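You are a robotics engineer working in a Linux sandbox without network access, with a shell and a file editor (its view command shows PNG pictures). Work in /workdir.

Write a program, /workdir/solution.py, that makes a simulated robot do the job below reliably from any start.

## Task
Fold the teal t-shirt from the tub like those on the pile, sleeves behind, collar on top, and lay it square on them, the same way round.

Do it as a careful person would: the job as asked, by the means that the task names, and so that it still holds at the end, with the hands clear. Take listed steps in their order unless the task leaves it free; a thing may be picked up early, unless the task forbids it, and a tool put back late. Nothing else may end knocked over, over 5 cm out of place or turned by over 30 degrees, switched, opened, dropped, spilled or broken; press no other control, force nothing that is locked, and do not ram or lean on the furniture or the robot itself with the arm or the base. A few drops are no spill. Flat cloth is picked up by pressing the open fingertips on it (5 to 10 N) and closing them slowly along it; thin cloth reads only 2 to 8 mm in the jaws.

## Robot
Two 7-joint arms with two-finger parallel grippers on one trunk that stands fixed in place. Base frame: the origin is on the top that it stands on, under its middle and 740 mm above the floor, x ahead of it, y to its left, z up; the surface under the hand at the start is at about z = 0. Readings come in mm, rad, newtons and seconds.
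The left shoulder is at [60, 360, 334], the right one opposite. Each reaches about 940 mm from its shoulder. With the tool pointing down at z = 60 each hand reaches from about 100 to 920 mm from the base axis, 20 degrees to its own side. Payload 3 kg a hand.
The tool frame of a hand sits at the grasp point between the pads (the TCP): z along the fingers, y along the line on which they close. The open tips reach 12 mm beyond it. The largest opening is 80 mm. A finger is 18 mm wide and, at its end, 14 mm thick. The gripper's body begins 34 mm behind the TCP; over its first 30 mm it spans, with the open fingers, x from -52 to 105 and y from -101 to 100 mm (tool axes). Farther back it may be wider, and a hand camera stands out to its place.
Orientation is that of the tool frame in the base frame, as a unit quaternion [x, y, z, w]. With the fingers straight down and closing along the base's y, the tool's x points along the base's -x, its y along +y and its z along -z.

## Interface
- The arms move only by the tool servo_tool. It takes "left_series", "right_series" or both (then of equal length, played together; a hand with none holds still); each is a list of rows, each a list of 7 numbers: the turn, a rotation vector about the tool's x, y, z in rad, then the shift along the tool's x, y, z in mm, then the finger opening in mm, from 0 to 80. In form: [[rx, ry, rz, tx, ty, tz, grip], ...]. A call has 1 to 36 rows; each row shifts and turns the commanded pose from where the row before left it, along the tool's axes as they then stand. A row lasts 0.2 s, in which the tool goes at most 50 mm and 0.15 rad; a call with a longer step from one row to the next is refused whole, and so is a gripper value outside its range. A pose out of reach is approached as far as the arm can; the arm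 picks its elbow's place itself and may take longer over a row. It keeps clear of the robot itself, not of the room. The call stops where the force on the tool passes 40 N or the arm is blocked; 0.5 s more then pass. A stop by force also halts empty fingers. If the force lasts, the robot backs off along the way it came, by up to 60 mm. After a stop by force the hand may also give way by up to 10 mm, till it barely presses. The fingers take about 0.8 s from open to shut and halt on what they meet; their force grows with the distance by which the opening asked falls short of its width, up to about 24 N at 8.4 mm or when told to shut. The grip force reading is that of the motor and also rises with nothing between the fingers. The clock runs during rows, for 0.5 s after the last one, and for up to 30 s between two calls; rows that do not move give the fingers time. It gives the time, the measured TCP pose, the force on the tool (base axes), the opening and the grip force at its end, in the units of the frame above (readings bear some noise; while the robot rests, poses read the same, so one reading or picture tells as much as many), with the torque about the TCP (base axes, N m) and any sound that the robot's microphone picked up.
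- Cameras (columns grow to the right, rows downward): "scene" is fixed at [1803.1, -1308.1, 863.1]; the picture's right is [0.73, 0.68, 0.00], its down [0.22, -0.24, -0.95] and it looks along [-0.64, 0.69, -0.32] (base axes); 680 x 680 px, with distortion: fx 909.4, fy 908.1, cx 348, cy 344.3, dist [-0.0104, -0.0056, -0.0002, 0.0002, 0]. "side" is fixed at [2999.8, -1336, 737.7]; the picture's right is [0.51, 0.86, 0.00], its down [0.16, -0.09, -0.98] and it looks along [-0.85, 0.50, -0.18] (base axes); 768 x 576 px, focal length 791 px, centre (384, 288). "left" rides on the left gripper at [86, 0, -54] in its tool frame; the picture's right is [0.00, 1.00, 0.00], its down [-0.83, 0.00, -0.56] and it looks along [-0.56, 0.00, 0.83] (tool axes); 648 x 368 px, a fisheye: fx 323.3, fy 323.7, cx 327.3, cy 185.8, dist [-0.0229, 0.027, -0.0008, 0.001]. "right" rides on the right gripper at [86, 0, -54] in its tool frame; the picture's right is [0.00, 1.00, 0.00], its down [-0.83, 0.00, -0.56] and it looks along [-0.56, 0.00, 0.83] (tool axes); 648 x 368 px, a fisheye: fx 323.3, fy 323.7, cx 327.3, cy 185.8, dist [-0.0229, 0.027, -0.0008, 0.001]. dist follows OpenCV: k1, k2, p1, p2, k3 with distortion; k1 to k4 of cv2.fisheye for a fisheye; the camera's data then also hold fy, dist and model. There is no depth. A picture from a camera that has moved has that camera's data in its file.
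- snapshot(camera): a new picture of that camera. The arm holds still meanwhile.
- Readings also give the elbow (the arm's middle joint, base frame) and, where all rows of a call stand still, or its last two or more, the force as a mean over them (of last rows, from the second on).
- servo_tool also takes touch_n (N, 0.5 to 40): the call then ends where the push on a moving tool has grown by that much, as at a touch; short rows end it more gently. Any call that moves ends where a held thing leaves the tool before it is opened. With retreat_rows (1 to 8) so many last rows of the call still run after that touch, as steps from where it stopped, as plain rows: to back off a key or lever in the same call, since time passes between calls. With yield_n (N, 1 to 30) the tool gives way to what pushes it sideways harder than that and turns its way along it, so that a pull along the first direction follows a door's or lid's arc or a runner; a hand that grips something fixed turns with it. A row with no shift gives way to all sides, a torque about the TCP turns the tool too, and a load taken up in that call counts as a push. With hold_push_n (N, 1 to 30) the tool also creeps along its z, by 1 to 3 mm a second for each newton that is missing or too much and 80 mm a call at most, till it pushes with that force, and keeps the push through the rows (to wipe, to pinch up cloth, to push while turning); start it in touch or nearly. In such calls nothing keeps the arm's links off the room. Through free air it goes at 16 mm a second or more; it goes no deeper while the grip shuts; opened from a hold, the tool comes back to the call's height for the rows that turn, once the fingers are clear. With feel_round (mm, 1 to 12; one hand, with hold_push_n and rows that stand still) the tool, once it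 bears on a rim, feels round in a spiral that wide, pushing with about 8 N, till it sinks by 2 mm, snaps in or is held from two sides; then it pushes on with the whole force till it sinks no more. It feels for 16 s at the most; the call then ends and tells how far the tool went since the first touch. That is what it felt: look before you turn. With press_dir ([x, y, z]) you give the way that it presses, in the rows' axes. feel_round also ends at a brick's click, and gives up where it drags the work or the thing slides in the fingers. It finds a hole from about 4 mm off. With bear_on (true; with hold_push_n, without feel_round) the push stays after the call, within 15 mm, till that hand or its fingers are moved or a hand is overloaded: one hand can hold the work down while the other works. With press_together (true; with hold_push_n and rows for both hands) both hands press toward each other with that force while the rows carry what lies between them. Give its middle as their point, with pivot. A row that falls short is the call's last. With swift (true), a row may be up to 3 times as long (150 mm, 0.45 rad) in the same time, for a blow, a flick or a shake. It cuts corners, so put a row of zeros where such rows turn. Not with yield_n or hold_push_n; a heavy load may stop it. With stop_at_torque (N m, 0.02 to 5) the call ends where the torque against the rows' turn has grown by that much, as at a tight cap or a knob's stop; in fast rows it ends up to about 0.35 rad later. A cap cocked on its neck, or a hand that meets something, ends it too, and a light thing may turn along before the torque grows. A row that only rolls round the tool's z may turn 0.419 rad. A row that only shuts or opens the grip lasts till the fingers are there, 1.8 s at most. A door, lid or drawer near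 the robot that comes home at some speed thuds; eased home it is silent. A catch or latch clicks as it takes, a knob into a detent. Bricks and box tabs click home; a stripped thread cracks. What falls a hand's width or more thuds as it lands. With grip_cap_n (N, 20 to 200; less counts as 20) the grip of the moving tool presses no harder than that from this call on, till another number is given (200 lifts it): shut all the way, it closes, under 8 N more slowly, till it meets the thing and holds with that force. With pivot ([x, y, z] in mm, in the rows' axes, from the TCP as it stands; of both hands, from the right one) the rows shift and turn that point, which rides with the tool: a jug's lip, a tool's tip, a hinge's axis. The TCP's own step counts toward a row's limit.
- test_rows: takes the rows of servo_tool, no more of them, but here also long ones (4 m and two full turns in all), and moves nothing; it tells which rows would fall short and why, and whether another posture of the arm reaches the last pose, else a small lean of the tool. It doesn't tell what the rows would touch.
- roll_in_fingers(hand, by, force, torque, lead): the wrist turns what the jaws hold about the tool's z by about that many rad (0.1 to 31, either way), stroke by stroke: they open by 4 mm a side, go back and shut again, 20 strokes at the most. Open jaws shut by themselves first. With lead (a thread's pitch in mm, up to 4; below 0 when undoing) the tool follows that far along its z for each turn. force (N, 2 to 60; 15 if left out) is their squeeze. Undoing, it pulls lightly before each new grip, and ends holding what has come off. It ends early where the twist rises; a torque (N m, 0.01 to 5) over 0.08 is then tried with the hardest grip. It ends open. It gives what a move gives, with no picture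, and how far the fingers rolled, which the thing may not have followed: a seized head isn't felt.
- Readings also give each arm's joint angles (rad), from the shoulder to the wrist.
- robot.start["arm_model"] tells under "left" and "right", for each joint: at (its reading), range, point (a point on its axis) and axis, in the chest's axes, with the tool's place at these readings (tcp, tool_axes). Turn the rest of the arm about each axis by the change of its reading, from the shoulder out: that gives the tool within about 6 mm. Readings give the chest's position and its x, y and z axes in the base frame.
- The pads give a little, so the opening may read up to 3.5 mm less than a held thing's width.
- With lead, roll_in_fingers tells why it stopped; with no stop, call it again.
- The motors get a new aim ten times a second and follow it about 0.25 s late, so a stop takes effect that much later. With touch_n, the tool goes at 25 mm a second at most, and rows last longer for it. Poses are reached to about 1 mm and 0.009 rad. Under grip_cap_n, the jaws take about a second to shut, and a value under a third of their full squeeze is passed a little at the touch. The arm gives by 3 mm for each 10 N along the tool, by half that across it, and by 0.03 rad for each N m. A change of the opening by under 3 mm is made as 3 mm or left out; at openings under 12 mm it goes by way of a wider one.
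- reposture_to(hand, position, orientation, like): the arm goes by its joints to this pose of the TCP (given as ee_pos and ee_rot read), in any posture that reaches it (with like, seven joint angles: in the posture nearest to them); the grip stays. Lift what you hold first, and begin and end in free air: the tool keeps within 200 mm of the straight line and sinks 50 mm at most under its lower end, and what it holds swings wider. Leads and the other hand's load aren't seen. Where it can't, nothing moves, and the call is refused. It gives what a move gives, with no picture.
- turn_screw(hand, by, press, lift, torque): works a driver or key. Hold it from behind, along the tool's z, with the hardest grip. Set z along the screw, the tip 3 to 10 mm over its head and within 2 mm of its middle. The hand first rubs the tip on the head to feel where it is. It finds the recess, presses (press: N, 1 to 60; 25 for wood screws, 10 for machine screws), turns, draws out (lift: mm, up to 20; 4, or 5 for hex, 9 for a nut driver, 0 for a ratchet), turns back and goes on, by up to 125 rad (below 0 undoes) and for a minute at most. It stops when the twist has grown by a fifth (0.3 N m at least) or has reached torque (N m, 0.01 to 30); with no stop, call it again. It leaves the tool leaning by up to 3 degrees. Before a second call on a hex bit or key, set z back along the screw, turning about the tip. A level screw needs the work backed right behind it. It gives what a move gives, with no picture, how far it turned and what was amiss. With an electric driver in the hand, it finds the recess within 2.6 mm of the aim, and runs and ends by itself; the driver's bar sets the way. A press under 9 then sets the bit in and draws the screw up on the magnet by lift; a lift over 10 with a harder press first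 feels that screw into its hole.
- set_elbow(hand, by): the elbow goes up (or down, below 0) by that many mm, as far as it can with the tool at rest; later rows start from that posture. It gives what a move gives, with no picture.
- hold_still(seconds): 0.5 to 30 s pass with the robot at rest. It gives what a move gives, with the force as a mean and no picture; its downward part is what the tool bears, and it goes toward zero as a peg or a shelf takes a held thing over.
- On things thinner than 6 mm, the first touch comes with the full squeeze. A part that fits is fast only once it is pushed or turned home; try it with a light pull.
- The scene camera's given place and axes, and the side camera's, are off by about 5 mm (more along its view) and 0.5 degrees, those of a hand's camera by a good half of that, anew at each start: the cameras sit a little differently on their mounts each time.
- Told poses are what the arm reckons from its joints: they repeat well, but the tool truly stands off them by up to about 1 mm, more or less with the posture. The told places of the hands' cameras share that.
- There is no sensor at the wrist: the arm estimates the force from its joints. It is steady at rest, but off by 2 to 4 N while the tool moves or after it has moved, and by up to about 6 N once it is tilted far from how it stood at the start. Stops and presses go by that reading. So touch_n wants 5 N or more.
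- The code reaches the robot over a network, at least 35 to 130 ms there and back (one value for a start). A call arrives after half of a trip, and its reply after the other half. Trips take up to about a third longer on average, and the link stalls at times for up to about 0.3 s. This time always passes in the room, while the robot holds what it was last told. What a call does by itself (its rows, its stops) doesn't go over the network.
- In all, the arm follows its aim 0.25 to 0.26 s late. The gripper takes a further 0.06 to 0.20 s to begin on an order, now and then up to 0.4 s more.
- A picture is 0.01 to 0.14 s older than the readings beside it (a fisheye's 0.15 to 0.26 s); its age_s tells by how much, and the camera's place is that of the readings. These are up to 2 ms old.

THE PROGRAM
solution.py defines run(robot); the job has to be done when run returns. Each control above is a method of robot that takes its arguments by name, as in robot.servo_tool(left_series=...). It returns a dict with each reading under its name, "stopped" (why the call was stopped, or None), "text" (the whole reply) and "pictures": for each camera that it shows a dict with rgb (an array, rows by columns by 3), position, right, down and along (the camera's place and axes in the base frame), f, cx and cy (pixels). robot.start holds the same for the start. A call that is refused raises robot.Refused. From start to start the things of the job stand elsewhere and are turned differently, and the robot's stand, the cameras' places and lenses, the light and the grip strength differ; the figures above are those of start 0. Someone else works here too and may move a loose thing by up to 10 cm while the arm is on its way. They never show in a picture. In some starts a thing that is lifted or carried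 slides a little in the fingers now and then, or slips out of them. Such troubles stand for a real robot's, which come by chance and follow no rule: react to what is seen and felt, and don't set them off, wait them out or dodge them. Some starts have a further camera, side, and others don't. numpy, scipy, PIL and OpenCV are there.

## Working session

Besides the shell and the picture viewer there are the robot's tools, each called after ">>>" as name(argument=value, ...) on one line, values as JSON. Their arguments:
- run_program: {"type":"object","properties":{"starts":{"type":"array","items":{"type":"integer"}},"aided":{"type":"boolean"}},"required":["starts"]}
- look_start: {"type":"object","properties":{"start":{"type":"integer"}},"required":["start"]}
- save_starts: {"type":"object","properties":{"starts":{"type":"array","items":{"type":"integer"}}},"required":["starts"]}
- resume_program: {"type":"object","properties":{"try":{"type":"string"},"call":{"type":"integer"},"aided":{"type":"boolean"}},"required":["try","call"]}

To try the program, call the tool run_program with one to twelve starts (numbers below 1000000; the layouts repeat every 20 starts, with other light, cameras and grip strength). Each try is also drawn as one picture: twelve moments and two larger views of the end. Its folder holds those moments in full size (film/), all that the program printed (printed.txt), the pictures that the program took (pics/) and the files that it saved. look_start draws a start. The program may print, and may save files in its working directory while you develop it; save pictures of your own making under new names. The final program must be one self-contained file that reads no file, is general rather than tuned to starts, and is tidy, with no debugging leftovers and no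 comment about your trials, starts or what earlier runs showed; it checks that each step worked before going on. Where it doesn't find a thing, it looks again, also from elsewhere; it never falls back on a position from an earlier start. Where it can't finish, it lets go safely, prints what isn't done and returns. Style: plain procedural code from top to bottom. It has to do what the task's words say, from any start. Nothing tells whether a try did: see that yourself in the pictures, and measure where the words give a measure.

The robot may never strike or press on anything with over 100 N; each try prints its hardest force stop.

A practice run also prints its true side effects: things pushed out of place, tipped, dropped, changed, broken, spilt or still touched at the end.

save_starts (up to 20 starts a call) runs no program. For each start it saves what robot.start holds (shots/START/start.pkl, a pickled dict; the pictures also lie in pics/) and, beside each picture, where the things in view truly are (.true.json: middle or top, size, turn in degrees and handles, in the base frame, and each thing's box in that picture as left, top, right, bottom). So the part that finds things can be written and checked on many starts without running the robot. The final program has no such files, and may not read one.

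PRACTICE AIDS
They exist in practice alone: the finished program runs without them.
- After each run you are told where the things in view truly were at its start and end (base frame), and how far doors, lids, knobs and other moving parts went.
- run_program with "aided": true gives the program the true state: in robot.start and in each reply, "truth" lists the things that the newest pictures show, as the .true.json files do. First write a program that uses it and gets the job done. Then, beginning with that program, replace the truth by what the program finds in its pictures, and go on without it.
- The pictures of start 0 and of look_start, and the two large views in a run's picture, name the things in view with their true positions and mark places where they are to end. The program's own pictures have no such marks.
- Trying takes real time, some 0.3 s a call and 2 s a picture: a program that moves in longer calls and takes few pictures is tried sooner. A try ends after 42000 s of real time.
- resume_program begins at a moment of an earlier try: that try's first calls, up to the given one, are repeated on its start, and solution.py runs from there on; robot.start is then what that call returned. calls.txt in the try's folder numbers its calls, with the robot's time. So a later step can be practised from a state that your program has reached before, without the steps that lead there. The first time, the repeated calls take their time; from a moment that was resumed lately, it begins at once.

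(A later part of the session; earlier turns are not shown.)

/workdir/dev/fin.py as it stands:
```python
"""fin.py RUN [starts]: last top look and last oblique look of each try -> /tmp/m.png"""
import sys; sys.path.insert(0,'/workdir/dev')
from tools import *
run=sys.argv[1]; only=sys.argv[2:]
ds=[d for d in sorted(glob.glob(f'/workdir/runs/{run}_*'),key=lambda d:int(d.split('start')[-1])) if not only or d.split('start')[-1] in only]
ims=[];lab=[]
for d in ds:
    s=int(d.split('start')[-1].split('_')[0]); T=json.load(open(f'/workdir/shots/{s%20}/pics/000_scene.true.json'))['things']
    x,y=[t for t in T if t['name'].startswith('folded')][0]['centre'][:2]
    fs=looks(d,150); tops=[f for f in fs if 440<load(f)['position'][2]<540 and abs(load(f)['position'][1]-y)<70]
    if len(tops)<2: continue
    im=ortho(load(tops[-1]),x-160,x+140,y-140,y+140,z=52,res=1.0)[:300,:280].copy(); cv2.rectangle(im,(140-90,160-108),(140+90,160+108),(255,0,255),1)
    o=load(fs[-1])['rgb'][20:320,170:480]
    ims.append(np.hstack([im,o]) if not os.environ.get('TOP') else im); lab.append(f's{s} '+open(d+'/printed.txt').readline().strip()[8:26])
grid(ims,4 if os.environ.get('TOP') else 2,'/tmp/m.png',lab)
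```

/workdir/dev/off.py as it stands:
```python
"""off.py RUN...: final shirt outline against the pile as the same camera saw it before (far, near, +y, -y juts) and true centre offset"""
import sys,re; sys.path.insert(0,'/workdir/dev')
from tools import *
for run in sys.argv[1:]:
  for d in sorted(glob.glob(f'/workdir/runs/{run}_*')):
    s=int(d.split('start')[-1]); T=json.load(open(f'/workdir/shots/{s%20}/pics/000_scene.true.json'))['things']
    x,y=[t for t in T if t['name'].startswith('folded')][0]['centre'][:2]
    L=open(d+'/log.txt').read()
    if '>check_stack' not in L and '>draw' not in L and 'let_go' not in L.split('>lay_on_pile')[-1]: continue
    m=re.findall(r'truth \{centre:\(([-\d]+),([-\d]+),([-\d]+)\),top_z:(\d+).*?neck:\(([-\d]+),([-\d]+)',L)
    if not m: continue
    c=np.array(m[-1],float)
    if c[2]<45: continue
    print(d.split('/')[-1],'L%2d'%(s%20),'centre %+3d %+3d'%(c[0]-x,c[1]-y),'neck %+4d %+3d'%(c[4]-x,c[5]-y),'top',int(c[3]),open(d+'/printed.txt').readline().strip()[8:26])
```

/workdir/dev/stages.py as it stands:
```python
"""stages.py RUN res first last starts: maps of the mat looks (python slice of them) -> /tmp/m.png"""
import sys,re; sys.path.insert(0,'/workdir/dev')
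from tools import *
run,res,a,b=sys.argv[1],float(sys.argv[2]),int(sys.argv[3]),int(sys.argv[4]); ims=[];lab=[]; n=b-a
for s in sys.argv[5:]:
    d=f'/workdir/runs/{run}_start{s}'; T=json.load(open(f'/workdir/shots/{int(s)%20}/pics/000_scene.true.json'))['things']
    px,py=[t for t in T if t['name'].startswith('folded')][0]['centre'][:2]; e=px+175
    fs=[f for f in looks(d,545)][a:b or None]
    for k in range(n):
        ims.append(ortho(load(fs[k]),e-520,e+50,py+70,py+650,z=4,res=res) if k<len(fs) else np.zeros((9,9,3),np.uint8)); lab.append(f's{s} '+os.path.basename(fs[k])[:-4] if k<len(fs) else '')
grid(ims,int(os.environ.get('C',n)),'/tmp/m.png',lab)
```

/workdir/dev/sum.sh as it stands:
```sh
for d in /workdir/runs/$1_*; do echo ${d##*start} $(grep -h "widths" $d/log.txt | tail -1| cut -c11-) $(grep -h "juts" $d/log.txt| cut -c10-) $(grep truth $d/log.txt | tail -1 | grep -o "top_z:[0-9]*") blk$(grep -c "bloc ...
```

>>> run_program(starts=[263,283,303,246,266,251,256,276,245,244,260,254], aided=true)

```text
start 263: the program ran to its end; ended at 172 s after 102 calls; force stops 0; side effects: none; picture: runs/029_start263/film.png
truly, at the start (base frame, mm): teal t-shirt middle [477.0, -22.0, 31.0], its own corners (two of the hem, then the upper outer ends) [[461.0, 8.0, 8.0], [458.0, -19.0, 1.0], [400.0, -92.0, 1.0], [572.0, 19.0, 2.0]], the middle of its top edge [501.0, -63.0, 2.0], 22% lying open; white washing tub middle [482.0, 256.0, 35.0], turned 89.0 degrees; folded teal t-shirt middle [484.0, -475.0, 31.0], turned 91.0 degrees; folded teal t-shirt middle [485.0, -478.0, 10.0], turned 89.0 degrees
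truly, at the end (base frame, mm): teal t-shirt middle [479.0, -479.0, 53.0], its own corners (two of the hem, then the upper outer ends) [[384.0, -572.0, 46.0], [368.0, -465.0, 51.0], [418.0, -519.0, 47.0], [430.0, -432.0, 56.0]], the middle of its top edge [381.0, -478.0, 54.0], 27% lying open; folded teal t-shirt middle [487.0, -475.0, 31.0], turned 91.0 degrees; folded teal t-shirt middle [488.0, -478.0, 10.0], turned 88.0 degrees; white linen tray middle [385.0, -540.0, -170.0], turned 90.0 degrees
VARIANT - top 40.2
The shirt is folded and lies on the pile.

start 283: the program ran to its end; ended at 171 s after 102 calls; force stops 0; side effects: none; picture: runs/029_start283/film.png
truly, at the start (base frame, mm): teal t-shirt middle [477.0, -22.0, 31.0], its own corners (two of the hem, then the upper outer ends) [[461.0, 8.0, 8.0], [458.0, -19.0, 1.0], [400.0, -92.0, 1.0], [572.0, 19.0, 2.0]], the middle of its top edge [501.0, -63.0, 2.0], 22% lying open; white washing tub middle [482.0, 256.0, 35.0], turned 89.0 degrees; folded teal t-shirt middle [484.0, -475.0, 31.0], turned 91.0 degrees; folded teal t-shirt middle [485.0, -478.0, 10.0], turned 89.0 degrees; fill valve body middle [470.0, -310.0, -142.0], turned 90.0 degrees
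truly, at the end (base frame, mm): teal t-shirt middle [491.0, -477.0, 57.0], its own corners (two of the hem, then the upper outer ends) [[408.0, -534.0, 52.0], [394.0, -461.0, 47.0], [440.0, -513.0, 59.0], [449.0, -437.0, 55.0]], the middle of its top edge [387.0, -472.0, 45.0], 25% lying open; folded teal t-shirt middle [484.0, -475.0, 31.0], turned 91.0 degrees; folded teal t-shirt middle [485.0, -478.0, 10.0], turned 89.0 degrees; white linen tray middle [385.0, -540.0, -170.0], turned 90.0 degrees
VARIANT - top 40.5
The shirt is folded and lies on the pile.

start 303: the program ran to its end; ended at 173 s after 98 calls; force stops 0; side effects: none; picture: runs/029_start303/film.png
truly, at the start (base frame, mm): teal t-shirt middle [477.0, -22.0, 31.0], its own corners (two of the hem, then the upper outer ends) [[461.0, 8.0, 8.0], [458.0, -19.0, 1.0], [400.0, -92.0, 1.0], [572.0, 19.0, 2.0]], the middle of its top edge [501.0, -63.0, 2.0], 22% lying open; white washing tub middle [482.0, 256.0, 35.0], turned 89.0 degrees; folded teal t-shirt middle [484.0, -475.0, 31.0], turned 91.0 degrees; folded teal t-shirt middle [485.0, -478.0, 10.0], turned 89.0 degrees
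truly, at the end (base frame, mm): teal t-shirt middle [488.0, -473.0, 57.0], its own corners (two of the hem, then the upper outer ends) [[385.0, -536.0, 53.0], [382.0, -435.0, 46.0], [462.0, -475.0, 53.0], [444.0, -441.0, 61.0]], the middle of its top edge [378.0, -458.0, 46.0], 27% lying open; folded teal t-shirt middle [484.0, -475.0, 31.0], turned 91.0 degrees; folded teal t-shirt middle [485.0, -478.0, 10.0], turned 89.0 degrees; white linen tray middle [385.0, -540.0, -170.0], turned 90.0 degrees
VARIANT - top 45.9
The shirt is folded and lies on the pile.

start 246: the program ran to its end; ended at 169 s after 98 calls; force stops 0; side effects: none; picture: runs/029_start246/film.png
truly, at the start (base frame, mm): teal t-shirt middle [566.0, 47.0, 31.0], its own corners (two of the hem, then the upper outer ends) [[544.0, 73.0, 8.0], [547.0, 46.0, 1.0], [506.0, -38.0, 1.0], [650.0, 107.0, 2.0]], the middle of its top edge [598.0, 11.0, 2.0], 21% lying open; white washing tub middle [529.0, 312.0, 35.0], turned 90.0 degrees; folded teal t-shirt middle [527.0, -419.0, 31.0], turned 91.0 degrees
truly, at the end (base frame, mm): teal t-shirt middle [532.0, -426.0, 57.0], its own corners (two of the hem, then the upper outer ends) [[470.0, -466.0, 45.0], [441.0, -381.0, 51.0], [492.0, -442.0, 53.0], [454.0, -409.0, 57.0]], the middle of its top edge [422.0, -433.0, 43.0], 28% lying open; folded teal t-shirt middle [527.0, -419.0, 31.0], turned 91.0 degrees; folded teal t-shirt middle [529.0, -423.0, 10.0], turned 89.0 degrees; white linen tray middle [435.0, -490.0, -170.0], turned 90.0 degrees
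VARIANT - top 37.3
The shirt is folded and lies on the pile.

start 266: the program ran to its end; ended at 178 s after 98 calls; force stops 0; side effects: none; picture: runs/029_start266/film.png
truly, at the start (base frame, mm): teal t-shirt middle [566.0, 47.0, 31.0], its own corners (two of the hem, then the upper outer ends) [[544.0, 73.0, 8.0], [547.0, 46.0, 1.0], [506.0, -38.0, 1.0], [650.0, 107.0, 2.0]], the middle of its top edge [598.0, 11.0, 2.0], 21% lying open; white washing tub middle [529.0, 312.0, 35.0], turned 90.0 degrees; folded teal t-shirt middle [527.0, -419.0, 31.0], turned 91.0 degrees; folded teal t-shirt middle [528.0, -423.0, 10.0], turned 89.0 degrees
truly, at the end (base frame, mm): teal t-shirt middle [541.0, -420.0, 57.0], its own corners (two of the hem, then the upper outer ends) [[484.0, -480.0, 52.0], [448.0, -416.0, 57.0], [508.0, -454.0, 58.0], [488.0, -371.0, 58.0]], the middle of its top edge [429.0, -405.0, 51.0], 26% lying open; folded teal t-shirt middle [527.0, -419.0, 31.0], turned 91.0 degrees; folded teal t-shirt middle [528.0, -423.0, 10.0], turned 89.0 degrees; white linen tray middle [435.0, -490.0, -170.0], turned 90.0 degrees
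VARIANT - top 43.8
The shirt is folded and lies on the pile.

start 251: the program ran to its end; ended at 174 s after 97 calls; force stops 0; side effects: none; picture: runs/029_start251/film.png
truly, at the start (base frame, mm): teal t-shirt middle [479.0, 24.0, 31.0], its own corners (two of the hem, then the upper outer ends) [[473.0, 58.0, 8.0], [462.0, 33.0, 1.0], [386.0, -21.0, 1.0], [582.0, 36.0, 2.0]], the middle of its top edge [490.0, -22.0, 2.0], 21% lying open; white washing tub middle [431.0, 308.0, 35.0], turned 89.0 degrees; folded teal t-shirt middle [434.0, -425.0, 31.0], turned 91.0 degrees; cutlery caddy middle [430.0, 370.0, -145.0], turned 90.0 degrees; folded teal t-shirt middle [435.0, -428.0, 10.0], turned 89.0 degrees
truly, at the end (base frame, mm): teal t-shirt middle [437.0, -426.0, 55.0], its own corners (two of the hem, then the upper outer ends) [[344.0, -480.0, 53.0], [334.0, -422.0, 52.0], [391.0, -453.0, 50.0], [400.0, -365.0, 62.0]], the middle of its top edge [327.0, -414.0, 54.0], 26% lying open; folded teal t-shirt middle [434.0, -425.0, 31.0], turned 91.0 degrees; folded teal t-shirt middle [435.0, -428.0, 10.0], turned 89.0 degrees; white linen tray middle [335.0, -490.0, -170.0], turned 90.0 degrees; white washing tub middle [431.0, 308.0, 35.0], turned 89.0 degrees
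VARIANT - top 38.8
The shirt is folded and lies on the pile.

start 256: the program ran to its end; ended at 187 s after 104 calls; force stops 0; side effects: none; picture: runs/029_start256/film.png
truly, at the start (base frame, mm): teal t-shirt middle [405.0, 307.0, 31.0], its own corners (two of the hem, then the upper outer ends) [[387.0, 336.0, 8.0], [386.0, 309.0, 1.0], [332.0, 233.0, 1.0], [497.0, 353.0, 2.0]], the middle of its top edge [431.0, 267.0, 2.0], 21% lying open; white washing tub middle [390.0, 560.0, 35.0], turned 90.0 degrees; folded teal t-shirt middle [384.0, -175.0, 31.0], turned 91.0 degrees; folded teal t-shirt middle [385.0, -178.0, 10.0], turned 89.0 degrees
truly, at the end (base frame, mm): teal t-shirt middle [390.0, -174.0, 55.0], its own corners (two of the hem, then the upper outer ends) [[292.0, -200.0, 54.0], [289.0, -130.0, 51.0], [342.0, -184.0, 52.0], [351.0, -108.0, 60.0]], the middle of its top edge [282.0, -179.0, 47.0], 26% lying open; folded teal t-shirt middle [384.0, -175.0, 31.0], turned 91.0 degrees; folded teal t-shirt middle [385.0, -178.0, 10.0], turned 89.0 degrees; white washing tub middle [390.0, 560.0, 35.0], turned 90.0 degrees; white linen tray middle [285.0, -240.0, -170.0], turned 90.0 degrees
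VARIANT - top 36.9
The shirt is folded and lies on the pile.

start 276: the program ran to its end; ended at 269 s after 148 calls; force stops 0; side effects: none; picture: runs/029_start276/film.png
truly, at the start (base frame, mm): teal t-shirt middle [405.0, 307.0, 31.0], its own corners (two of the hem, then the upper outer ends) [[387.0, 336.0, 8.0], [386.0, 309.0, 1.0], [332.0, 233.0, 1.0], [497.0, 353.0, 2.0]], the middle of its top edge [431.0, 267.0, 2.0], 21% lying open; white washing tub middle [390.0, 560.0, 35.0], turned 90.0 degrees; folded teal t-shirt middle [384.0, -175.0, 31.0], turned 91.0 degrees; folded teal t-shirt middle [385.0, -178.0, 10.0], turned 89.0 degrees
truly, at the end (base frame, mm): teal t-shirt middle [401.0, 138.0, 6.0], its own corners (two of the hem, then the upper outer ends) [[314.0, -60.0, 2.0], [505.0, -42.0, 6.0], [565.0, 298.0, 8.0], [158.0, 143.0, 7.0]], the middle of its top edge [358.0, 311.0, 2.0], 83% lying open; folded teal t-shirt middle [384.0, -175.0, 31.0], turned 91.0 degrees; folded teal t-shirt middle [385.0, -178.0, 10.0], turned 89.0 degrees; white washing tub middle [390.0, 560.0, 35.0], turned 90.0 degrees; white linen tray middle [285.0, -240.0, -170.0], turned 90.0 degrees
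VARIANT - top 44.1
A step failed: the fingers missed the strip's lower layers
Not done: the shirt didn't come to lie flat, so it isn't folded

start 245: the program ran to its end; ended at 251 s after 137 calls; force stops 1, the hardest at 60 N; side effects: none; picture: runs/029_start245/film.png
truly, at the start (base frame, mm): teal t-shirt middle [466.0, 244.0, 31.0], its own corners (two of the hem, then the upper outer ends) [[469.0, 278.0, 8.0], [452.0, 257.0, 1.0], [364.0, 226.0, 1.0], [569.0, 227.0, 2.0]], the middle of its top edge [464.0, 196.0, 2.0], 21% lying open; white washing tub middle [443.0, 503.0, 35.0], turned 90.0 degrees
truly, at the end (base frame, mm): teal t-shirt middle [443.0, -222.0, 60.0], its own corners (two of the hem, then the upper outer ends) [[359.0, -218.0, 45.0], [341.0, -210.0, 63.0], [400.0, -244.0, 64.0], [402.0, -167.0, 62.0]], the middle of its top edge [334.0, -196.0, 77.0], 23% lying open; folded teal t-shirt middle [437.0, -227.0, 31.0], turned 91.0 degrees; folded teal t-shirt middle [437.0, -229.0, 10.0], turned 88.0 degrees; white washing tub middle [443.0, 503.0, 35.0], turned 90.0 degrees; white linen tray middle [335.0, -290.0, -170.0], turned 90.0 degrees
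VARIANT - top 47.3
A step failed: a move stopped in row 5 (left hand): the force on the tool passed its limit at 60 N (the readings are from after the stop); the commanded pose is now the measured one
The shirt is folded and lies on the pile.

start 244: the program ran to its end; ended at 180 s after 104 calls; force stops 0; side effects: none; picture: runs/029_start244/film.png
truly, at the start (base frame, mm): teal t-shirt middle [514.0, 305.0, 30.0], its own corners (two of the hem, then the upper outer ends) [[498.0, 335.0, 8.0], [495.0, 309.0, 1.0], [436.0, 235.0, 1.0], [609.0, 345.0, 2.0]], the middle of its top edge [537.0, 264.0, 2.0], 21% lying open; folded teal t-shirt middle [484.0, -175.0, 31.0], turned 91.0 degrees; white washing tub middle [490.0, 560.0, 35.0], turned 90.0 degrees; folded teal t-shirt middle [485.0, -178.0, 10.0], turned 89.0 degrees
truly, at the end (base frame, mm): teal t-shirt middle [490.0, -174.0, 55.0], its own corners (two of the hem, then the upper outer ends) [[395.0, -237.0, 48.0], [393.0, -169.0, 47.0], [451.0, -216.0, 57.0], [453.0, -120.0, 57.0]], the middle of its top edge [380.0, -163.0, 43.0], 26% lying open; folded teal t-shirt middle [484.0, -175.0, 31.0], turned 91.0 degrees; folded teal t-shirt middle [485.0, -178.0, 10.0], turned 89.0 degrees; white washing tub middle [490.0, 560.0, 35.0], turned 90.0 degrees; white linen tray middle [385.0, -240.0, -170.0], turned 90.0 degrees
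VARIANT - top 40.3
The shirt is folded and lies on the pile.

start 260: the program ran to its end; ended at 197 s after 108 calls; force stops 0; side effects: none; picture: runs/029_start260/film.png
truly, at the start (base frame, mm): teal t-shirt middle [587.0, 171.0, 31.0], its own corners (two of the hem, then the upper outer ends) [[577.0, 204.0, 8.0], [569.0, 178.0, 1.0], [499.0, 116.0, 1.0], [688.0, 195.0, 2.0]], the middle of its top edge [603.0, 127.0, 2.0], 21% lying open; folded teal t-shirt middle [534.0, -325.0, 31.0], turned 91.0 degrees; folded teal t-shirt middle [535.0, -328.0, 10.0], turned 89.0 degrees; white washing tub middle [533.0, 404.0, 35.0], turned 89.0 degrees
truly, at the end (base frame, mm): teal t-shirt middle [540.0, -329.0, 55.0], its own corners (two of the hem, then the upper outer ends) [[428.0, -373.0, 49.0], [443.0, -289.0, 50.0], [488.0, -376.0, 51.0], [506.0, -265.0, 67.0]], the middle of its top edge [432.0, -331.0, 46.0], 25% lying open; folded teal t-shirt middle [534.0, -325.0, 31.0], turned 91.0 degrees; folded teal t-shirt middle [535.0, -328.0, 10.0], turned 89.0 degrees; white linen tray middle [435.0, -390.0, -170.0], turned 90.0 degrees; white washing tub middle [533.0, 404.0, 35.0], turned 89.0 degrees
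VARIANT - top 38.8
The shirt is folded and lies on the pile.

start 254: the program ran to its end; ended at 169 s after 93 calls; force stops 0; side effects: none; picture: runs/029_start254/film.png
truly, at the start (base frame, mm): teal t-shirt middle [463.0, 200.0, 31.0], its own corners (two of the hem, then the upper outer ends) [[454.0, 233.0, 8.0], [446.0, 207.0, 1.0], [375.0, 146.0, 1.0], [565.0, 223.0, 2.0]], the middle of its top edge [479.0, 155.0, 2.0], 21% lying open; white washing tub middle [498.0, 463.0, 35.0], turned 90.0 degrees; folded teal t-shirt middle [484.0, -275.0, 31.0], turned 91.0 degrees
truly, at the end (base frame, mm): teal t-shirt middle [493.0, -284.0, 56.0], its own corners (two of the hem, then the upper outer ends) [[411.0, -314.0, 44.0], [423.0, -278.0, 49.0], [427.0, -308.0, 54.0], [437.0, -225.0, 69.0]], the middle of its top edge [376.0, -292.0, 43.0], 28% lying open; folded teal t-shirt middle [484.0, -275.0, 31.0], turned 91.0 degrees; folded teal t-shirt middle [485.0, -278.0, 10.0], turned 89.0 degrees; white washing tub middle [498.0, 463.0, 35.0], turned 90.0 degrees; white linen tray middle [385.0, -340.0, -170.0], turned 90.0 degrees
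VARIANT - top 38.7
The shirt is folded and lies on the pile.
```

```bash
cd /workdir; bash dev/sum.sh 029 | cut -c1-260; python3 dev/off.py 029; TOP=1 python3 dev/fin.py 029
```

```text
244 ((-86,82),(-83,84),(-82,85),(-82,83),(-87,81)) [9, -1, 12, -0] mark [-86, -65] top_z:78 blk0 miss0 test0 w6.4 w6.7 fl1
245 ((-84,83),(-85,87),(-83,84),(-83,84),(-88,85)) [2, -0, 2, -4] mark [-95, -71] top_z:91 blk0 miss0 test6 w3.8 w6.7 fl3
246 ((-88,88),(-85,86),(-84,84),(-84,85),(-90,87)) [12, -2, 3, 21] mark [-79, -58] top_z:78 blk0 miss0 test0 w5.5 w4.8 fl1
251 ((-85,86),(-84,83),(-81,80),(-79,80),(-80,79)) [9, -9, 8, 4] mark [-87, -68] top_z:75 blk0 miss0 test0 w6.2 w4.0 fl1
254 ((-87,84),(-86,86),(-84,86),(-84,84),(-87,81)) [10, 4, 1, 11] mark [-85, -65] top_z:79 blk0 miss0 test0 w6.1 w6.1 fl1
256 ((-85,82),(-83,83),(-82,81),(-82,82),(-84,81)) [8, -0, 5, -0] mark [-92, -68] top_z:74 blk0 miss0 test0 w7.4 w6.1 fl1
260 ((-83,88),(-81,78),(-81,80),(-81,84),(-84,83)) [6, -2, -1, 8] mark [-94, -72] top_z:83 blk0 miss0 test0 w6.4 w4.3 fl1
263 ((-79,80),(-81,80),(-79,80),(-81,80),(-82,82)) [11, -1, 11, 21] mark [-90, -67] top_z:78 blk0 miss0 test0 w5.5 w4.3 fl1
266 ((-88,91),(-85,86),(-83,84),(-83,84),(-87,84)) [-1, -1, 10, 2] mark [-95, -59] top_z:84 blk0 miss0 test0 w6.1 w5.9 fl1
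276 ((-81,76),(-82,83),(-81,84),(-80,81),(-85,78)) top_z:32 blk0 miss0 test8 w5.7 w3.1 fl2
283 ((-84,86),(-83,81),(-80,83),(-83,82),(-84,84)) [12, -0, 3, -0] mark [-90, -64] top_z:80 blk0 miss0 test0 w6.5 w4.3 fl1
303 ((-98,91),(-96,97),(-93,98),(-91,88),(-87,84)) [9, -4, 16, -1] mark [-91, -67] top_z:79 blk0 miss0 test0 w6.3 w5.6 fl1
029_start244 L 4 centre  +6  +1 neck -104 +12 top 78 - top 40.3
029_start245 L 5 centre  +9  +3 neck -100 +29 top 91 - top 47.3
029_start246 L 6 centre  +5  -7 neck -105 -14 top 78 - top 37.3
029_start251 L11 centre  +3  -1 neck -107 +11 top 75 - top 38.8
029_start254 L14 centre  +9  -9 neck -108 -17 top 79 - top 38.7
029_start256 L16 centre  +6  +1 neck -102  -4 top 74 - top 36.9
029_start260 L 0 centre  +6  -4 neck -102  -6 top 83 - top 38.8
029_start263 L 3 centre  -5  -4 neck -103  -3 top 78 - top 40.2
029_start266 L 6 centre +14  -1 neck  -98 +14 top 84 - top 43.8
029_start283 L 3 centre  +7  -2 neck  -97  +3 top 80 - top 40.5
029_start303 L 3 centre  +4  +2 neck -106 +17 top 79 - top 45.9
```

View /tmp/m.png

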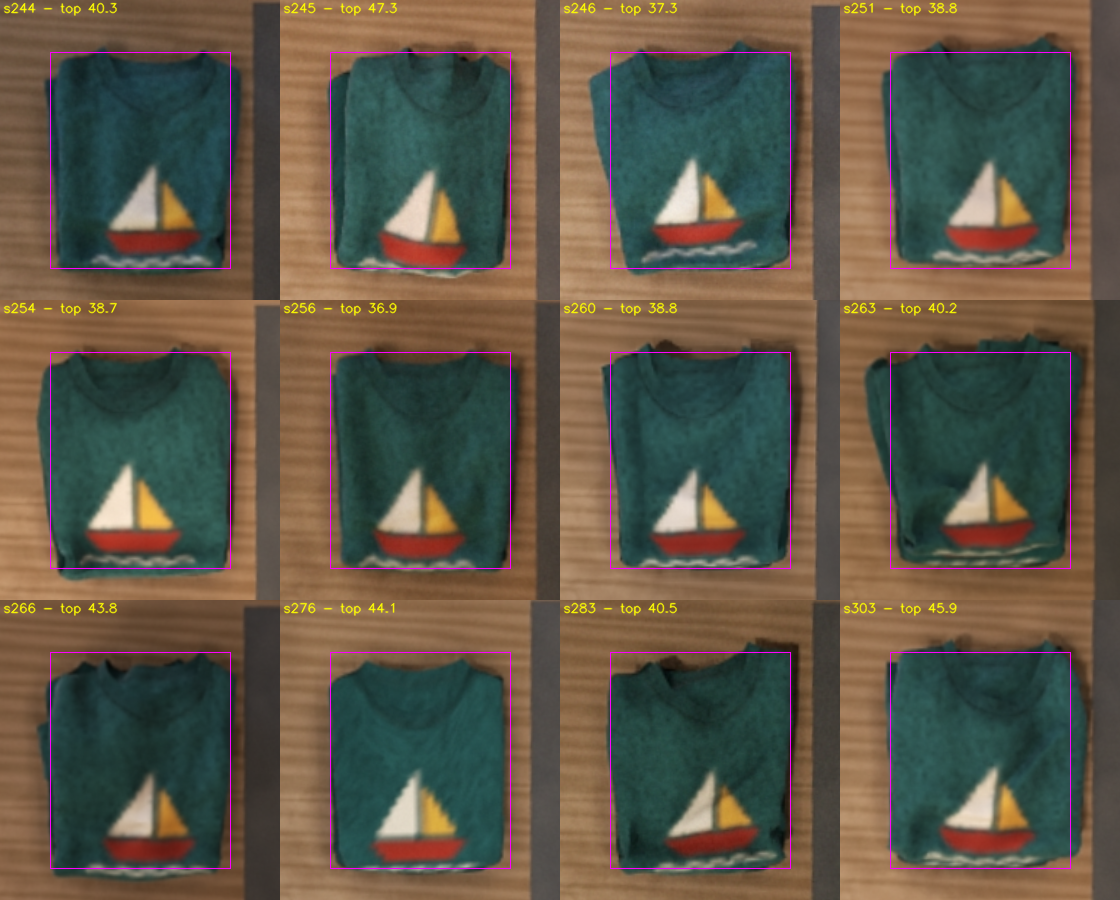

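```bash
cd /workdir; grep -v "truth\|snap" runs/029_start276/log.txt | sed -n '/>take_strip/,/>put_down/p' | cut -c1-230; echo; grep -v "truth\|snap" runs/029_start245/log.txt | grep -B14 -A3 "passed its limit" | head -24 | cut -c1-250; grep "test " runs/029_start245/log.txt | cut -c1-200
```

```text
    >take_strip
    >pinch {left:([355, 163],-86.3),right:([356, 75],90.7)}
#t=162.9 r=3579 move 20 {}  | l 355,163,19 F0,0,5 w43.9 f0 lean15 e203,245,603 | r 357,77,20 F0,0,0 w43.6 f0 lean20 e264,-220,546
#t=166.4 r=3736 move 5 {'hold_push_n': 8, 'grip_cap_n': 20}  | l 355,163,19 F-1,0,8 w5.7 f22 lean15 e203,246,604 | r 358,79,17 F-1,-1,8 w3.1 f19 lean20 e267,-219,544
    <pinch True
#t=169.0 r=3858 move 1 {}  | l 355,163,19 F-1,0,8 w5.7 f22 lean15 e203,246,604 | r 358,79,18 F0,0,1 w43.9 f0 lean20 e266,-220,543
    >pinch {right:([356, 69],90.8)}
    test right hand would fall short: row 1, 2, 3 (row 1: the arm would meet the other arm; short by 9.0 mm and 0.0 rad; another posture of the arm reaches the last pose)
    test right hand would fall short: row 1, 2, 3 (row 1: the arm would meet the other arm; short by 9.0 mm and 0.0 rad; another posture of the arm reaches the last pose)
    test right hand would fall short: row 3 (row 3: the arm would meet the other arm; short by 11.0 mm and 0.017 rad; another posture of the arm reaches the last pose)
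#t=171.6 r=3966 move 7 {}  | l 355,163,19 F-1,0,8 w5.7 f22 lean15 e203,246,604 | r 355,68,16 F0,0,4 w43.9 f0 lean16 e248,-208,554
#t=174.9 r=4109 move 5 {'hold_push_n': 10, 'grip_cap_n': 20}  | l 355,163,19 F0,0,7 w5.5 f22 lean15 e203,246,604 | r 355,70,16 F-2,-2,17 w4.0 f19 lean15 e246,-207,553
    <pinch True
#t=177.1 r=4278 move 1 {}  | l 355,163,19 F0,0,7 w5.7 f23 lean15 e203,246,604 | r 355,70,17 F0,0,2 w43.9 f0 lean15 e245,-207,555
    >pinch {right:([356, 63],90.7)}
    test right hand would fall short: row 1, 2, 3 (row 1: the arm would meet the other arm; short by 14.0 mm and 0.0 rad; another posture of the arm reaches the last pose)
    test right hand would fall short: row 1, 2, 3 (row 1: the arm would meet the other arm; short by 14.0 mm and 0.0 rad; another posture of the arm reaches the last pose)
    test right hand would fall short: row 3 (row 3: the arm would meet the other arm; short by 20.0 mm and 0.035 rad; another posture of the arm reaches the last pose)
#t=179.7 r=4452 move 7 {}  | l 355,163,19 F-1,0,8 w5.5 f22 lean15 e203,246,604 | r 356,62,16 F1,1,5 w43.9 f0 lean16 e247,-211,556
#t=183.0 r=4647 move 5 {'hold_push_n': 10, 'grip_cap_n': 20}  | l 355,163,19 F-1,0,9 w5.5 f22 lean15 e203,246,604 | r 356,63,16 F-2,0,13 w3.8 f33 lean16 e247,-209,556
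    <pinch True
    !take_strip the fingers missed the strip's lower layers
    !lay_on_pile the fingers missed the strip's lower layers
    >put_down

    <choose_lay ([580, 90],[1, 0],90)
    >stretch
#t=101.7 r=2589 move 14 {}  | l 429,211,448 F-2,-3,-1 w3.8 f21 lean0 e-27,365,648 | r 427,-28,446 F0,0,0 w3.6 f20 lean0 e50,-327,658
#t=104.6 r=2657 move 9 {'touch_n': 5}  | l 430,259,449 F-3,0,-1 w3.8 f20 lean0 e-36,369,646 | r 430,-79,450 F0,0,0 w3.6 f21 lean0 e26,-340,658
    <stretch 166
#t=108.3 r=2774 move 12 {'swift': True}  | l 579,254,45 F-2,-2,1 w3.8 f21 lean0 e278,328,576 | r 578,-74,44 F-1,0,0 w3.6 f21 lean0 e296,-281,544
#t=109.9 r=2834 move 1 {}  | l 579,254,44 F-2,-1,0 w43.7 f0 lean0 e278,328,574 | r 578,-74,43 F0,0,0 w43.4 f0 lean0 e298,-281,543
#t=113.9 r=2855 move 16 {}  | l 380,481,420 F-2,-2,0 w79.7 f0 lean0 e-80,348,628 | r 361,99,615 F1,0,0 w79.9 f0 lean24 e64,-303,656
    shirt mask146352 print 7.34e+03 pilebox ([324, -338],[552, -142],47.3)
    >fit_shirt
    <fit_shirt (([468, -117],[-0.14, 0.99]),437,0.985)
    >take_by_end
    >pinch {left:([274, 234],-80.1),right:([334, -110],99.9)}
#t=119.4 r=2892 move 20 {}  | l 273,233,17 F-3,-3,0 w39.8 f0 lean28 e230,335,611 | r 335,-109,17 F0,0,0 w40.1 f0 lean8 e217,-261,603
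#t=120.9 r=2942 move 5 {'hold_push_n': 7, 'grip_cap_n': 20} row 5 (left hand): the force on the tool passed its limit at 60 N (th | l 273,234,17 F-3,-1,-1 w28.8 f1 lean27 e230,334,612 | r 335,-109,15 F0,1,1 w30.0 f0 lean7 e218,-259,602
    !pinch a move stopped in row 5 (left hand): the force on the tool passed its limit at 60 N (the readings are from after the sto
    !take_by_end a move stopped in row 5 (left hand): the force on the tool passed its limit at 60 N (the readings are from after the sto
    >put_down
#t=121.9 r=2979 move 1 {}  | l 273,234,17 F-3,-2,0 w43.7 f0 lean27 e231,334,611 | r 335,-108,15 F0,1,3 w43.9 f0 lean7 e219,-260,601
#t=122.7 r=3000 move 1 {}  | l 273,234,17 F-3,-1,1 w43.7 f0 lean27 e231,334,611 | r 335,-108,15 F0,1,2 w43.9 f0 lean7 e219,-260,601
    test left hand would fall short: row 23, 24, 25, 26, 27 (row 23: joint 1 at its end (1 is at the shoulder); short by 16.0 mm and 0.017 rad; no clear posture reaches the last pose from here; it doe
    test left hand would fall short: row 25, 26, 27 (row 25: joint 1, 2 at its end (1 is at the shoulder); short by 40.0 mm and 0.017 rad; no clear posture reaches the last pose from here; it does wit
    test left hand would fall short: row 27 (row 27: joint 1, 2 at its end (1 is at the shoulder); short by 9.0 mm and 0.0 rad; no clear posture reaches the last pose from here; it does with the tool 
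    test left hand would fall short: row 23, 24, 25, 26, 27 (row 23: joint 1 at its end (1 is at the shoulder); short by 16.0 mm and 0.017 rad; no clear posture reaches the last pose from here; it doe
    test left hand would fall short: row 25, 26, 27 (row 25: joint 1, 2 at its end (1 is at the shoulder); short by 40.0 mm and 0.017 rad; no clear posture reaches the last pose from here; it does wit
    test left hand would fall short: row 27 (row 27: joint 1, 2 at its end (1 is at the shoulder); short by 9.0 mm and 0.0 rad; no clear posture reaches the last pose from here; it does with the tool 
```

```bash
cd /workdir && for s in 246 263 266 283 303; do echo == $s; grep -v "truth\|snap" runs/029_start$s/log.txt | sed -n '/>take_strip/,/>check_stack/p' | grep "^#t" | cut -c1-200 | sed 's/r=[0-9]* //; s/ e[-0-9,]*//g; s/{.*}//' | head -11; done
```

```text
== 246
#t=137.9 move 19   | l 524,-39,20 F0,0,0 w42.0 f0 lean16 | r 530,-124,19 F-1,2,2 w43.2 f0 lean20
#t=141.8 move 5   | l 525,-41,18 F0,0,7 w5.5 f21 lean16 | r 530,-123,18 F-1,2,9 w4.8 f22 lean20
#t=148.7 move 28   | l 580,-354,67 F-4,1,3 w5.5 f21 lean43 | r 584,-438,65 F-4,0,5 w4.7 f21 lean15
#t=150.9 move 1   | l 581,-354,70 F0,1,1 w32.1 f0 lean43 | r 585,-438,65 F-4,0,5 w4.7 f22 lean15
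#t=152.1 move 3   | l 569,-306,159 F0,0,0 w32.4 f0 lean43 | r 585,-438,65 F-3,0,5 w4.7 f22 lean15
#t=153.7 move 4   | l 569,-307,159 F0,0,0 w32.4 f0 lean43 | r 621,-454,68 F-1,1,1 w4.5 f22 lean15
#t=154.8 move 1   | l 569,-307,158 F0,0,0 w32.4 f0 lean43 | r 621,-454,67 F0,1,0 w31.6 f0 lean15
#t=156.1 move 3   | l 569,-307,158 F0,0,0 w32.4 f0 lean43 | r 632,-475,179 F0,0,0 w31.6 f0 lean15
#t=158.0 move 6   | l 490,-174,299 F0,0,0 w32.4 f0 lean0 | r 490,-454,300 F-1,0,0 w31.6 f0 lean0
== 263
#t=132.7 move 20   | l 444,-109,19 F-1,0,3 w44.0 f0 lean16 | r 441,-194,19 F-1,-1,4 w43.3 f0 lean20
#t=136.5 move 5   | l 445,-110,18 F0,0,8 w5.5 f19 lean16 | r 441,-193,19 F-2,0,8 w4.3 f20 lean20
#t=138.6 move 1   | l 445,-110,18 F0,0,9 w5.5 f19 lean16 | r 441,-193,20 F0,-1,0 w44.0 f0 lean20
#t=140.6 move 7   | l 445,-110,18 F0,-1,7 w5.5 f18 lean16 | r 440,-203,18 F-2,0,6 w44.2 f1 lean15
#t=144.1 move 5   | l 445,-110,18 F-1,-1,8 w5.5 f19 lean16 | r 441,-203,18 F-2,-1,13 w5.6 f20 lean15
#t=151.3 move 29   | l 512,-400,69 F-1,0,3 w5.2 f17 lean44 | r 516,-495,66 F-2,-1,3 w5.3 f19 lean16
#t=152.5 move 1   | l 514,-399,71 F4,0,5 w31.6 f0 lean44 | r 516,-495,66 F-3,-1,3 w5.3 f19 lean16
#t=153.8 move 3   | l 498,-353,161 F0,-1,1 w32.2 f0 lean44 | r 516,-495,66 F-3,-1,3 w5.3 f19 lean16
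#t=155.6 move 6   | l 498,-353,160 F0,-1,1 w32.2 f0 lean44 | r 568,-524,68 F-2,-1,1 w5.2 f18 lean16
#t=156.7 move 1   | l 498,-353,160 F0,-1,1 w32.2 f0 lean44 | r 568,-524,68 F-1,-1,0 w32.1 f0 lean16
#t=157.9 move 3   | l 498,-353,160 F0,-1,1 w32.2 f0 lean44 | r 579,-545,180 F0,-2,0 w32.2 f0 lean16
== 266
#t=145.3 move 20   | l 493,-99,20 F0,-2,-2 w42.0 f0 lean16 | r 502,-185,19 F0,-2,6 w42.8 f0 lean19
#t=148.7 move 5   | l 494,-102,18 F0,0,9 w6.1 f22 lean16 | r 502,-184,18 F0,-2,9 w5.9 f23 lean19
#t=156.1 move 28   | l 572,-359,71 F0,0,0 w5.9 f21 lean43 | r 574,-446,72 F-1,-1,3 w6.1 f20 lean16
#t=157.4 move 1   | l 575,-359,73 F2,1,4 w31.3 f0 lean43 | r 574,-446,72 F-1,-1,3 w6.1 f21 lean16
#t=159.5 move 3   | l 553,-318,165 F0,-1,-1 w31.7 f0 lean43 | r 574,-446,72 F-1,-1,2 w6.1 f21 lean16
#t=161.2 move 5   | l 553,-318,165 F0,-1,-1 w31.7 f0 lean43 | r 619,-468,74 F-1,0,1 w6.1 f20 lean15
#t=162.4 move 1   | l 553,-318,164 F0,-1,-1 w31.7 f0 lean43 | r 619,-468,75 F0,0,1 w31.9 f0 lean15
#t=163.8 move 3   | l 553,-318,164 F0,-1,-1 w31.7 f0 lean43 | r 630,-488,187 F0,-1,0 w31.9 f0 lean15
#t=166.5 move 6   | l 494,-183,299 F0,-2,0 w31.7 f0 lean0 | r 493,-464,299 F1,-1,1 w31.9 f0 lean0
== 283
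#t=134.6 move 20   | l 457,-154,18 F0,0,3 w44.0 f0 lean15 | r 455,-241,19 F-1,0,0 w44.3 f0 lean20
#t=137.5 move 5   | l 457,-155,18 F2,0,9 w6.5 f21 lean16 | r 456,-240,18 F-1,0,9 w4.3 f23 lean20
#t=139.6 move 1   | l 457,-155,18 F2,0,9 w6.5 f20 lean16 | r 455,-240,20 F0,0,0 w44.0 f0 lean20
#t=141.6 move 7   | l 457,-155,18 F1,-2,10 w6.5 f20 lean16 | r 456,-249,17 F-1,1,17 w44.0 f0 lean15
#t=144.5 move 5   | l 457,-155,18 F1,-2,10 w6.5 f21 lean16 | r 456,-249,18 F0,0,10 w5.3 f23 lean15
#t=151.1 move 27   | l 513,-396,69 F-1,-2,4 w6.2 f19 lean40 | r 514,-494,68 F-1,0,2 w5.3 f23 lean16
#t=153.1 move 1   | l 515,-396,72 F3,0,2 w31.3 f0 lean40 | r 514,-493,69 F-1,0,2 w5.3 f22 lean16
#t=154.4 move 3   | l 499,-353,162 F1,-3,0 w32.2 f0 lean40 | r 514,-493,68 F-1,0,1 w5.3 f22 lean16
#t=156.2 move 6   | l 499,-353,162 F0,-2,1 w32.2 f0 lean40 | r 574,-529,71 F-1,2,0 w5.3 f23 lean16
#t=157.4 move 1   | l 499,-353,161 F0,-1,1 w32.2 f0 lean40 | r 574,-529,71 F0,1,0 w32.2 f0 lean16
#t=158.5 move 3   | l 499,-353,161 F0,-1,0 w32.2 f0 lean40 | r 584,-549,183 F0,0,0 w32.2 f0 lean16
== 303
#t=140.5 move 20   | l 438,-70,19 F0,0,3 w43.2 f0 lean16 | r 436,-157,19 F0,-2,4 w43.2 f0 lean19
#t=144.3 move 5   | l 440,-71,18 F-2,-1,9 w6.3 f21 lean16 | r 436,-156,18 F0,-2,7 w5.6 f20 lean19
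#t=151.3 move 28   | l 514,-406,73 F-1,0,1 w5.9 f20 lean46 | r 515,-493,72 F0,-2,1 w5.6 f20 lean16
#t=152.4 move 1   | l 514,-406,73 F0,0,2 w31.7 f0 lean46 | r 515,-494,72 F0,-1,0 w5.6 f20 lean16
#t=154.4 move 3   | l 495,-360,164 F0,0,0 w32.0 f0 lean46 | r 516,-494,72 F1,-1,1 w5.6 f20 lean16
#t=156.3 move 6   | l 495,-360,164 F0,0,0 w32.0 f0 lean46 | r 570,-518,75 F0,0,0 w5.6 f19 lean16
#t=157.4 move 1   | l 495,-360,164 F0,0,0 w32.0 f0 lean46 | r 570,-518,75 F0,0,0 w32.3 f0 lean16
#t=158.6 move 3   | l 495,-360,164 F0,0,0 w32.0 f0 lean46 | r 581,-539,187 F-1,0,0 w32.3 f0 lean16
#t=161.3 move 6   | l 444,-236,299 F0,0,0 w32.0 f0 lean0 | r 443,-516,300 F0,0,1 w32.3 f0 lean0
```

```bash
cd /workdir && grep -v "truth\|snap\|^#t" runs/029_start245/log.txt | cut -c1-130 | grep -v "choose_lay\|stretch\|<pinch True\|test " | head -48; C=5 python3 dev/stages.py 029 2.6 0 20 245 >/dev/null; cp /tmp/m.png /tmp/a.png; C=5 python3 dev/stages.py 029 2.6 0 20 276 > /dev/null; cp /tmp/m.png /tmp/b.png; python3 -c "
from PIL import Image; import numpy as np
def crop(f):
    a=np.array(Image.open(f)); r=np.where(a.max((1,2))>0)[0]; return a[:r.max()+1]
a,b=crop('/tmp/a.png'),crop('/tmp/b.png'); Image.fromarray(np.vstack([a,b])).save('/tmp/m.png'); print(a.shape,b.shape)"
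```

```text
    survey edge 608 centre [418, 119] {tub:([268, 380],[598, 690],72),pile:([320, -340],[550, -142],47.3)} top 47.3
    shirt mask32964 print 3.18e+03 pilebox ([324, -338],[552, -142],47.3)
    >fit_shirt
    <fit_shirt (([557, 328],[-0.7, -0.71]),222,-0.511)
    >take_by_cuffs
    >pinch {right:((578,242),73)}
    shirt mask37108 print 2.92e+03 pilebox ([324, -338],[552, -142],47.3)
    >pinch {left:((348,229),-82)}
    >shake_out
    <shake_out [0.98, -0.17]
    shirt mask98920 print 348 pilebox ([324, -338],[552, -142],47.3)
    >take_by_hem
    >take_by_end
    >pinch {left:([562, 260],-93.2),right:([546, -24],86.8)}
    >fling
    shirt mask117824 print 2.52e+03 pilebox ([324, -338],[552, -142],47.3)
    >fit_shirt
    <fit_shirt (([469, 264],[-03, -1]),396,0.697)
    >take_by_hem
    >take_by_end
    >pinch {left:([346, 256],-6.29),right:([600, 228],174)}
    >fling
    shirt mask146352 print 7.34e+03 pilebox ([324, -338],[552, -142],47.3)
    >fit_shirt
    <fit_shirt (([468, -117],[-0.14, 0.99]),437,0.985)
    >take_by_end
    >pinch {left:([274, 234],-80.1),right:([334, -110],99.9)}
    !pinch a move stopped in row 5 (left hand): the force on the tool passed its limit at 60 N (the readings are from after the st
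    !take_by_end a move stopped in row 5 (left hand): the force on the tool passed its limit at 60 N (the readings are from after 
    >put_down
    shirt mask147240 print 7.28e+03 pilebox ([324, -338],[552, -142],47.3)
    >fit_shirt
    <fit_shirt (([467, -119],[-0.15, 0.99]),442,0.986)
    >take_by_hem
    >take_by_end
    >pinch {left:([606, -94],-177),right:([324, -108],2.84)}
    >fling
    shirt mask137424 print 7.13e+03 pilebox ([328, -340],[554, -142],47.3)
    >fit_shirt
    <fit_shirt (([612, 56],[-1, 02]),428,0.951)
    >fold_sides
    >pinch {left:([594, 130],-182),right:([230, 144],-2.18)}
    >let_go [02, 1] 26
    shirt mask104152 print 6.17e+03 pilebox ([328, -338],[552, -142],47.3)
    >pinch {left:([227, -10],-1.24),right:([594, -18],179)}
    >let_go [-02, -1] 26
    shirt mask73252 print 7.16e+03 pilebox ([326, -346],[554, -142],47.3)
    <fold_sides (([612, 56],[-1, 0]),430)
(440, 1120, 3) (660, 1120, 3)
```

View /tmp/m.png

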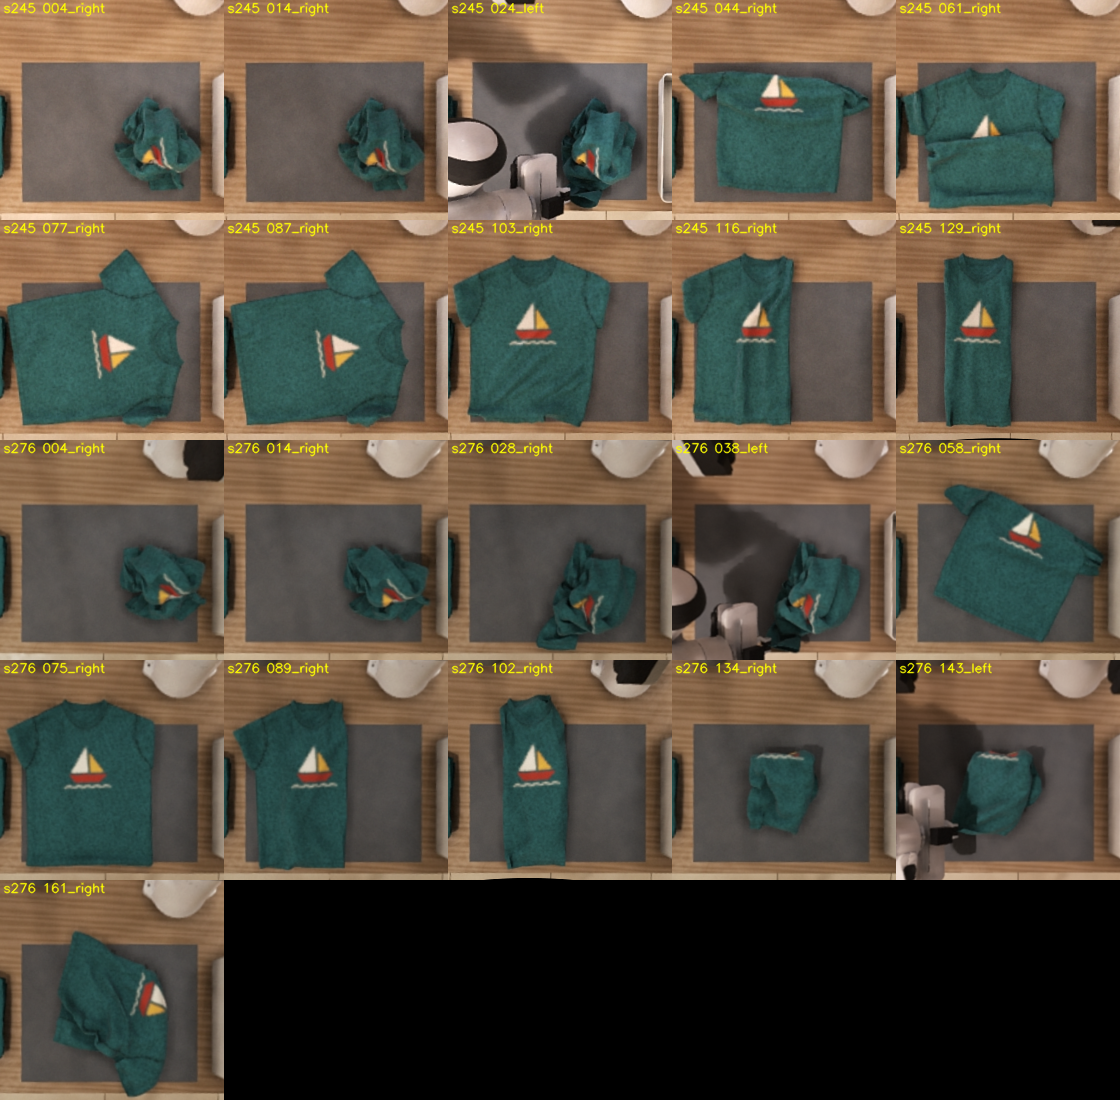

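```bash
cd /workdir && python3 dev/fin.py 029 246 263 245 254 283 266; grep -h "truth" runs/029_start276/log.txt | sed -n 9,11p | cut -c1-170; for s in 246 263 254; do grep -h "truth" runs/029_start$s/log.txt | tail -4 | head -1 | cut -c1-170; done
```

```text
    truth {centre:(342,91,9),top_z:32,own_corners:((569,-10,2),(557,125,2),(251,96,1),(228,-65,2)),lies_open:0.68,neck:(147,127,2)}
    truth {centre:(335,126,11),top_z:37,own_corners:((565,111,2),(534,122,13),(247,69,1),(230,167,6)),lies_open:0.47,neck:(134,108,4)}
    truth {centre:(335,126,11),top_z:37,own_corners:((565,111,2),(534,122,13),(247,69,1),(230,167,6)),lies_open:0.47,neck:(134,108,4)}
    truth {centre:(500,-90,8),top_z:26,own_corners:((722,-88,1),(725,-36,1),(401,-125,1),(370,-48,13)),lies_open:0.5,neck:(308,-113,2)}
    truth {centre:(433,-154,8),top_z:27,own_corners:((664,-186,2),(651,-164,2),(321,-202,1),(329,-90,6)),lies_open:0.46,neck:(237,-140,2)}
    truth {centre:(420,27,7),top_z:26,own_corners:((650,1,2),(644,44,2),(299,-20,1),(308,89,5)),lies_open:0.49,neck:(224,29,2)}
```

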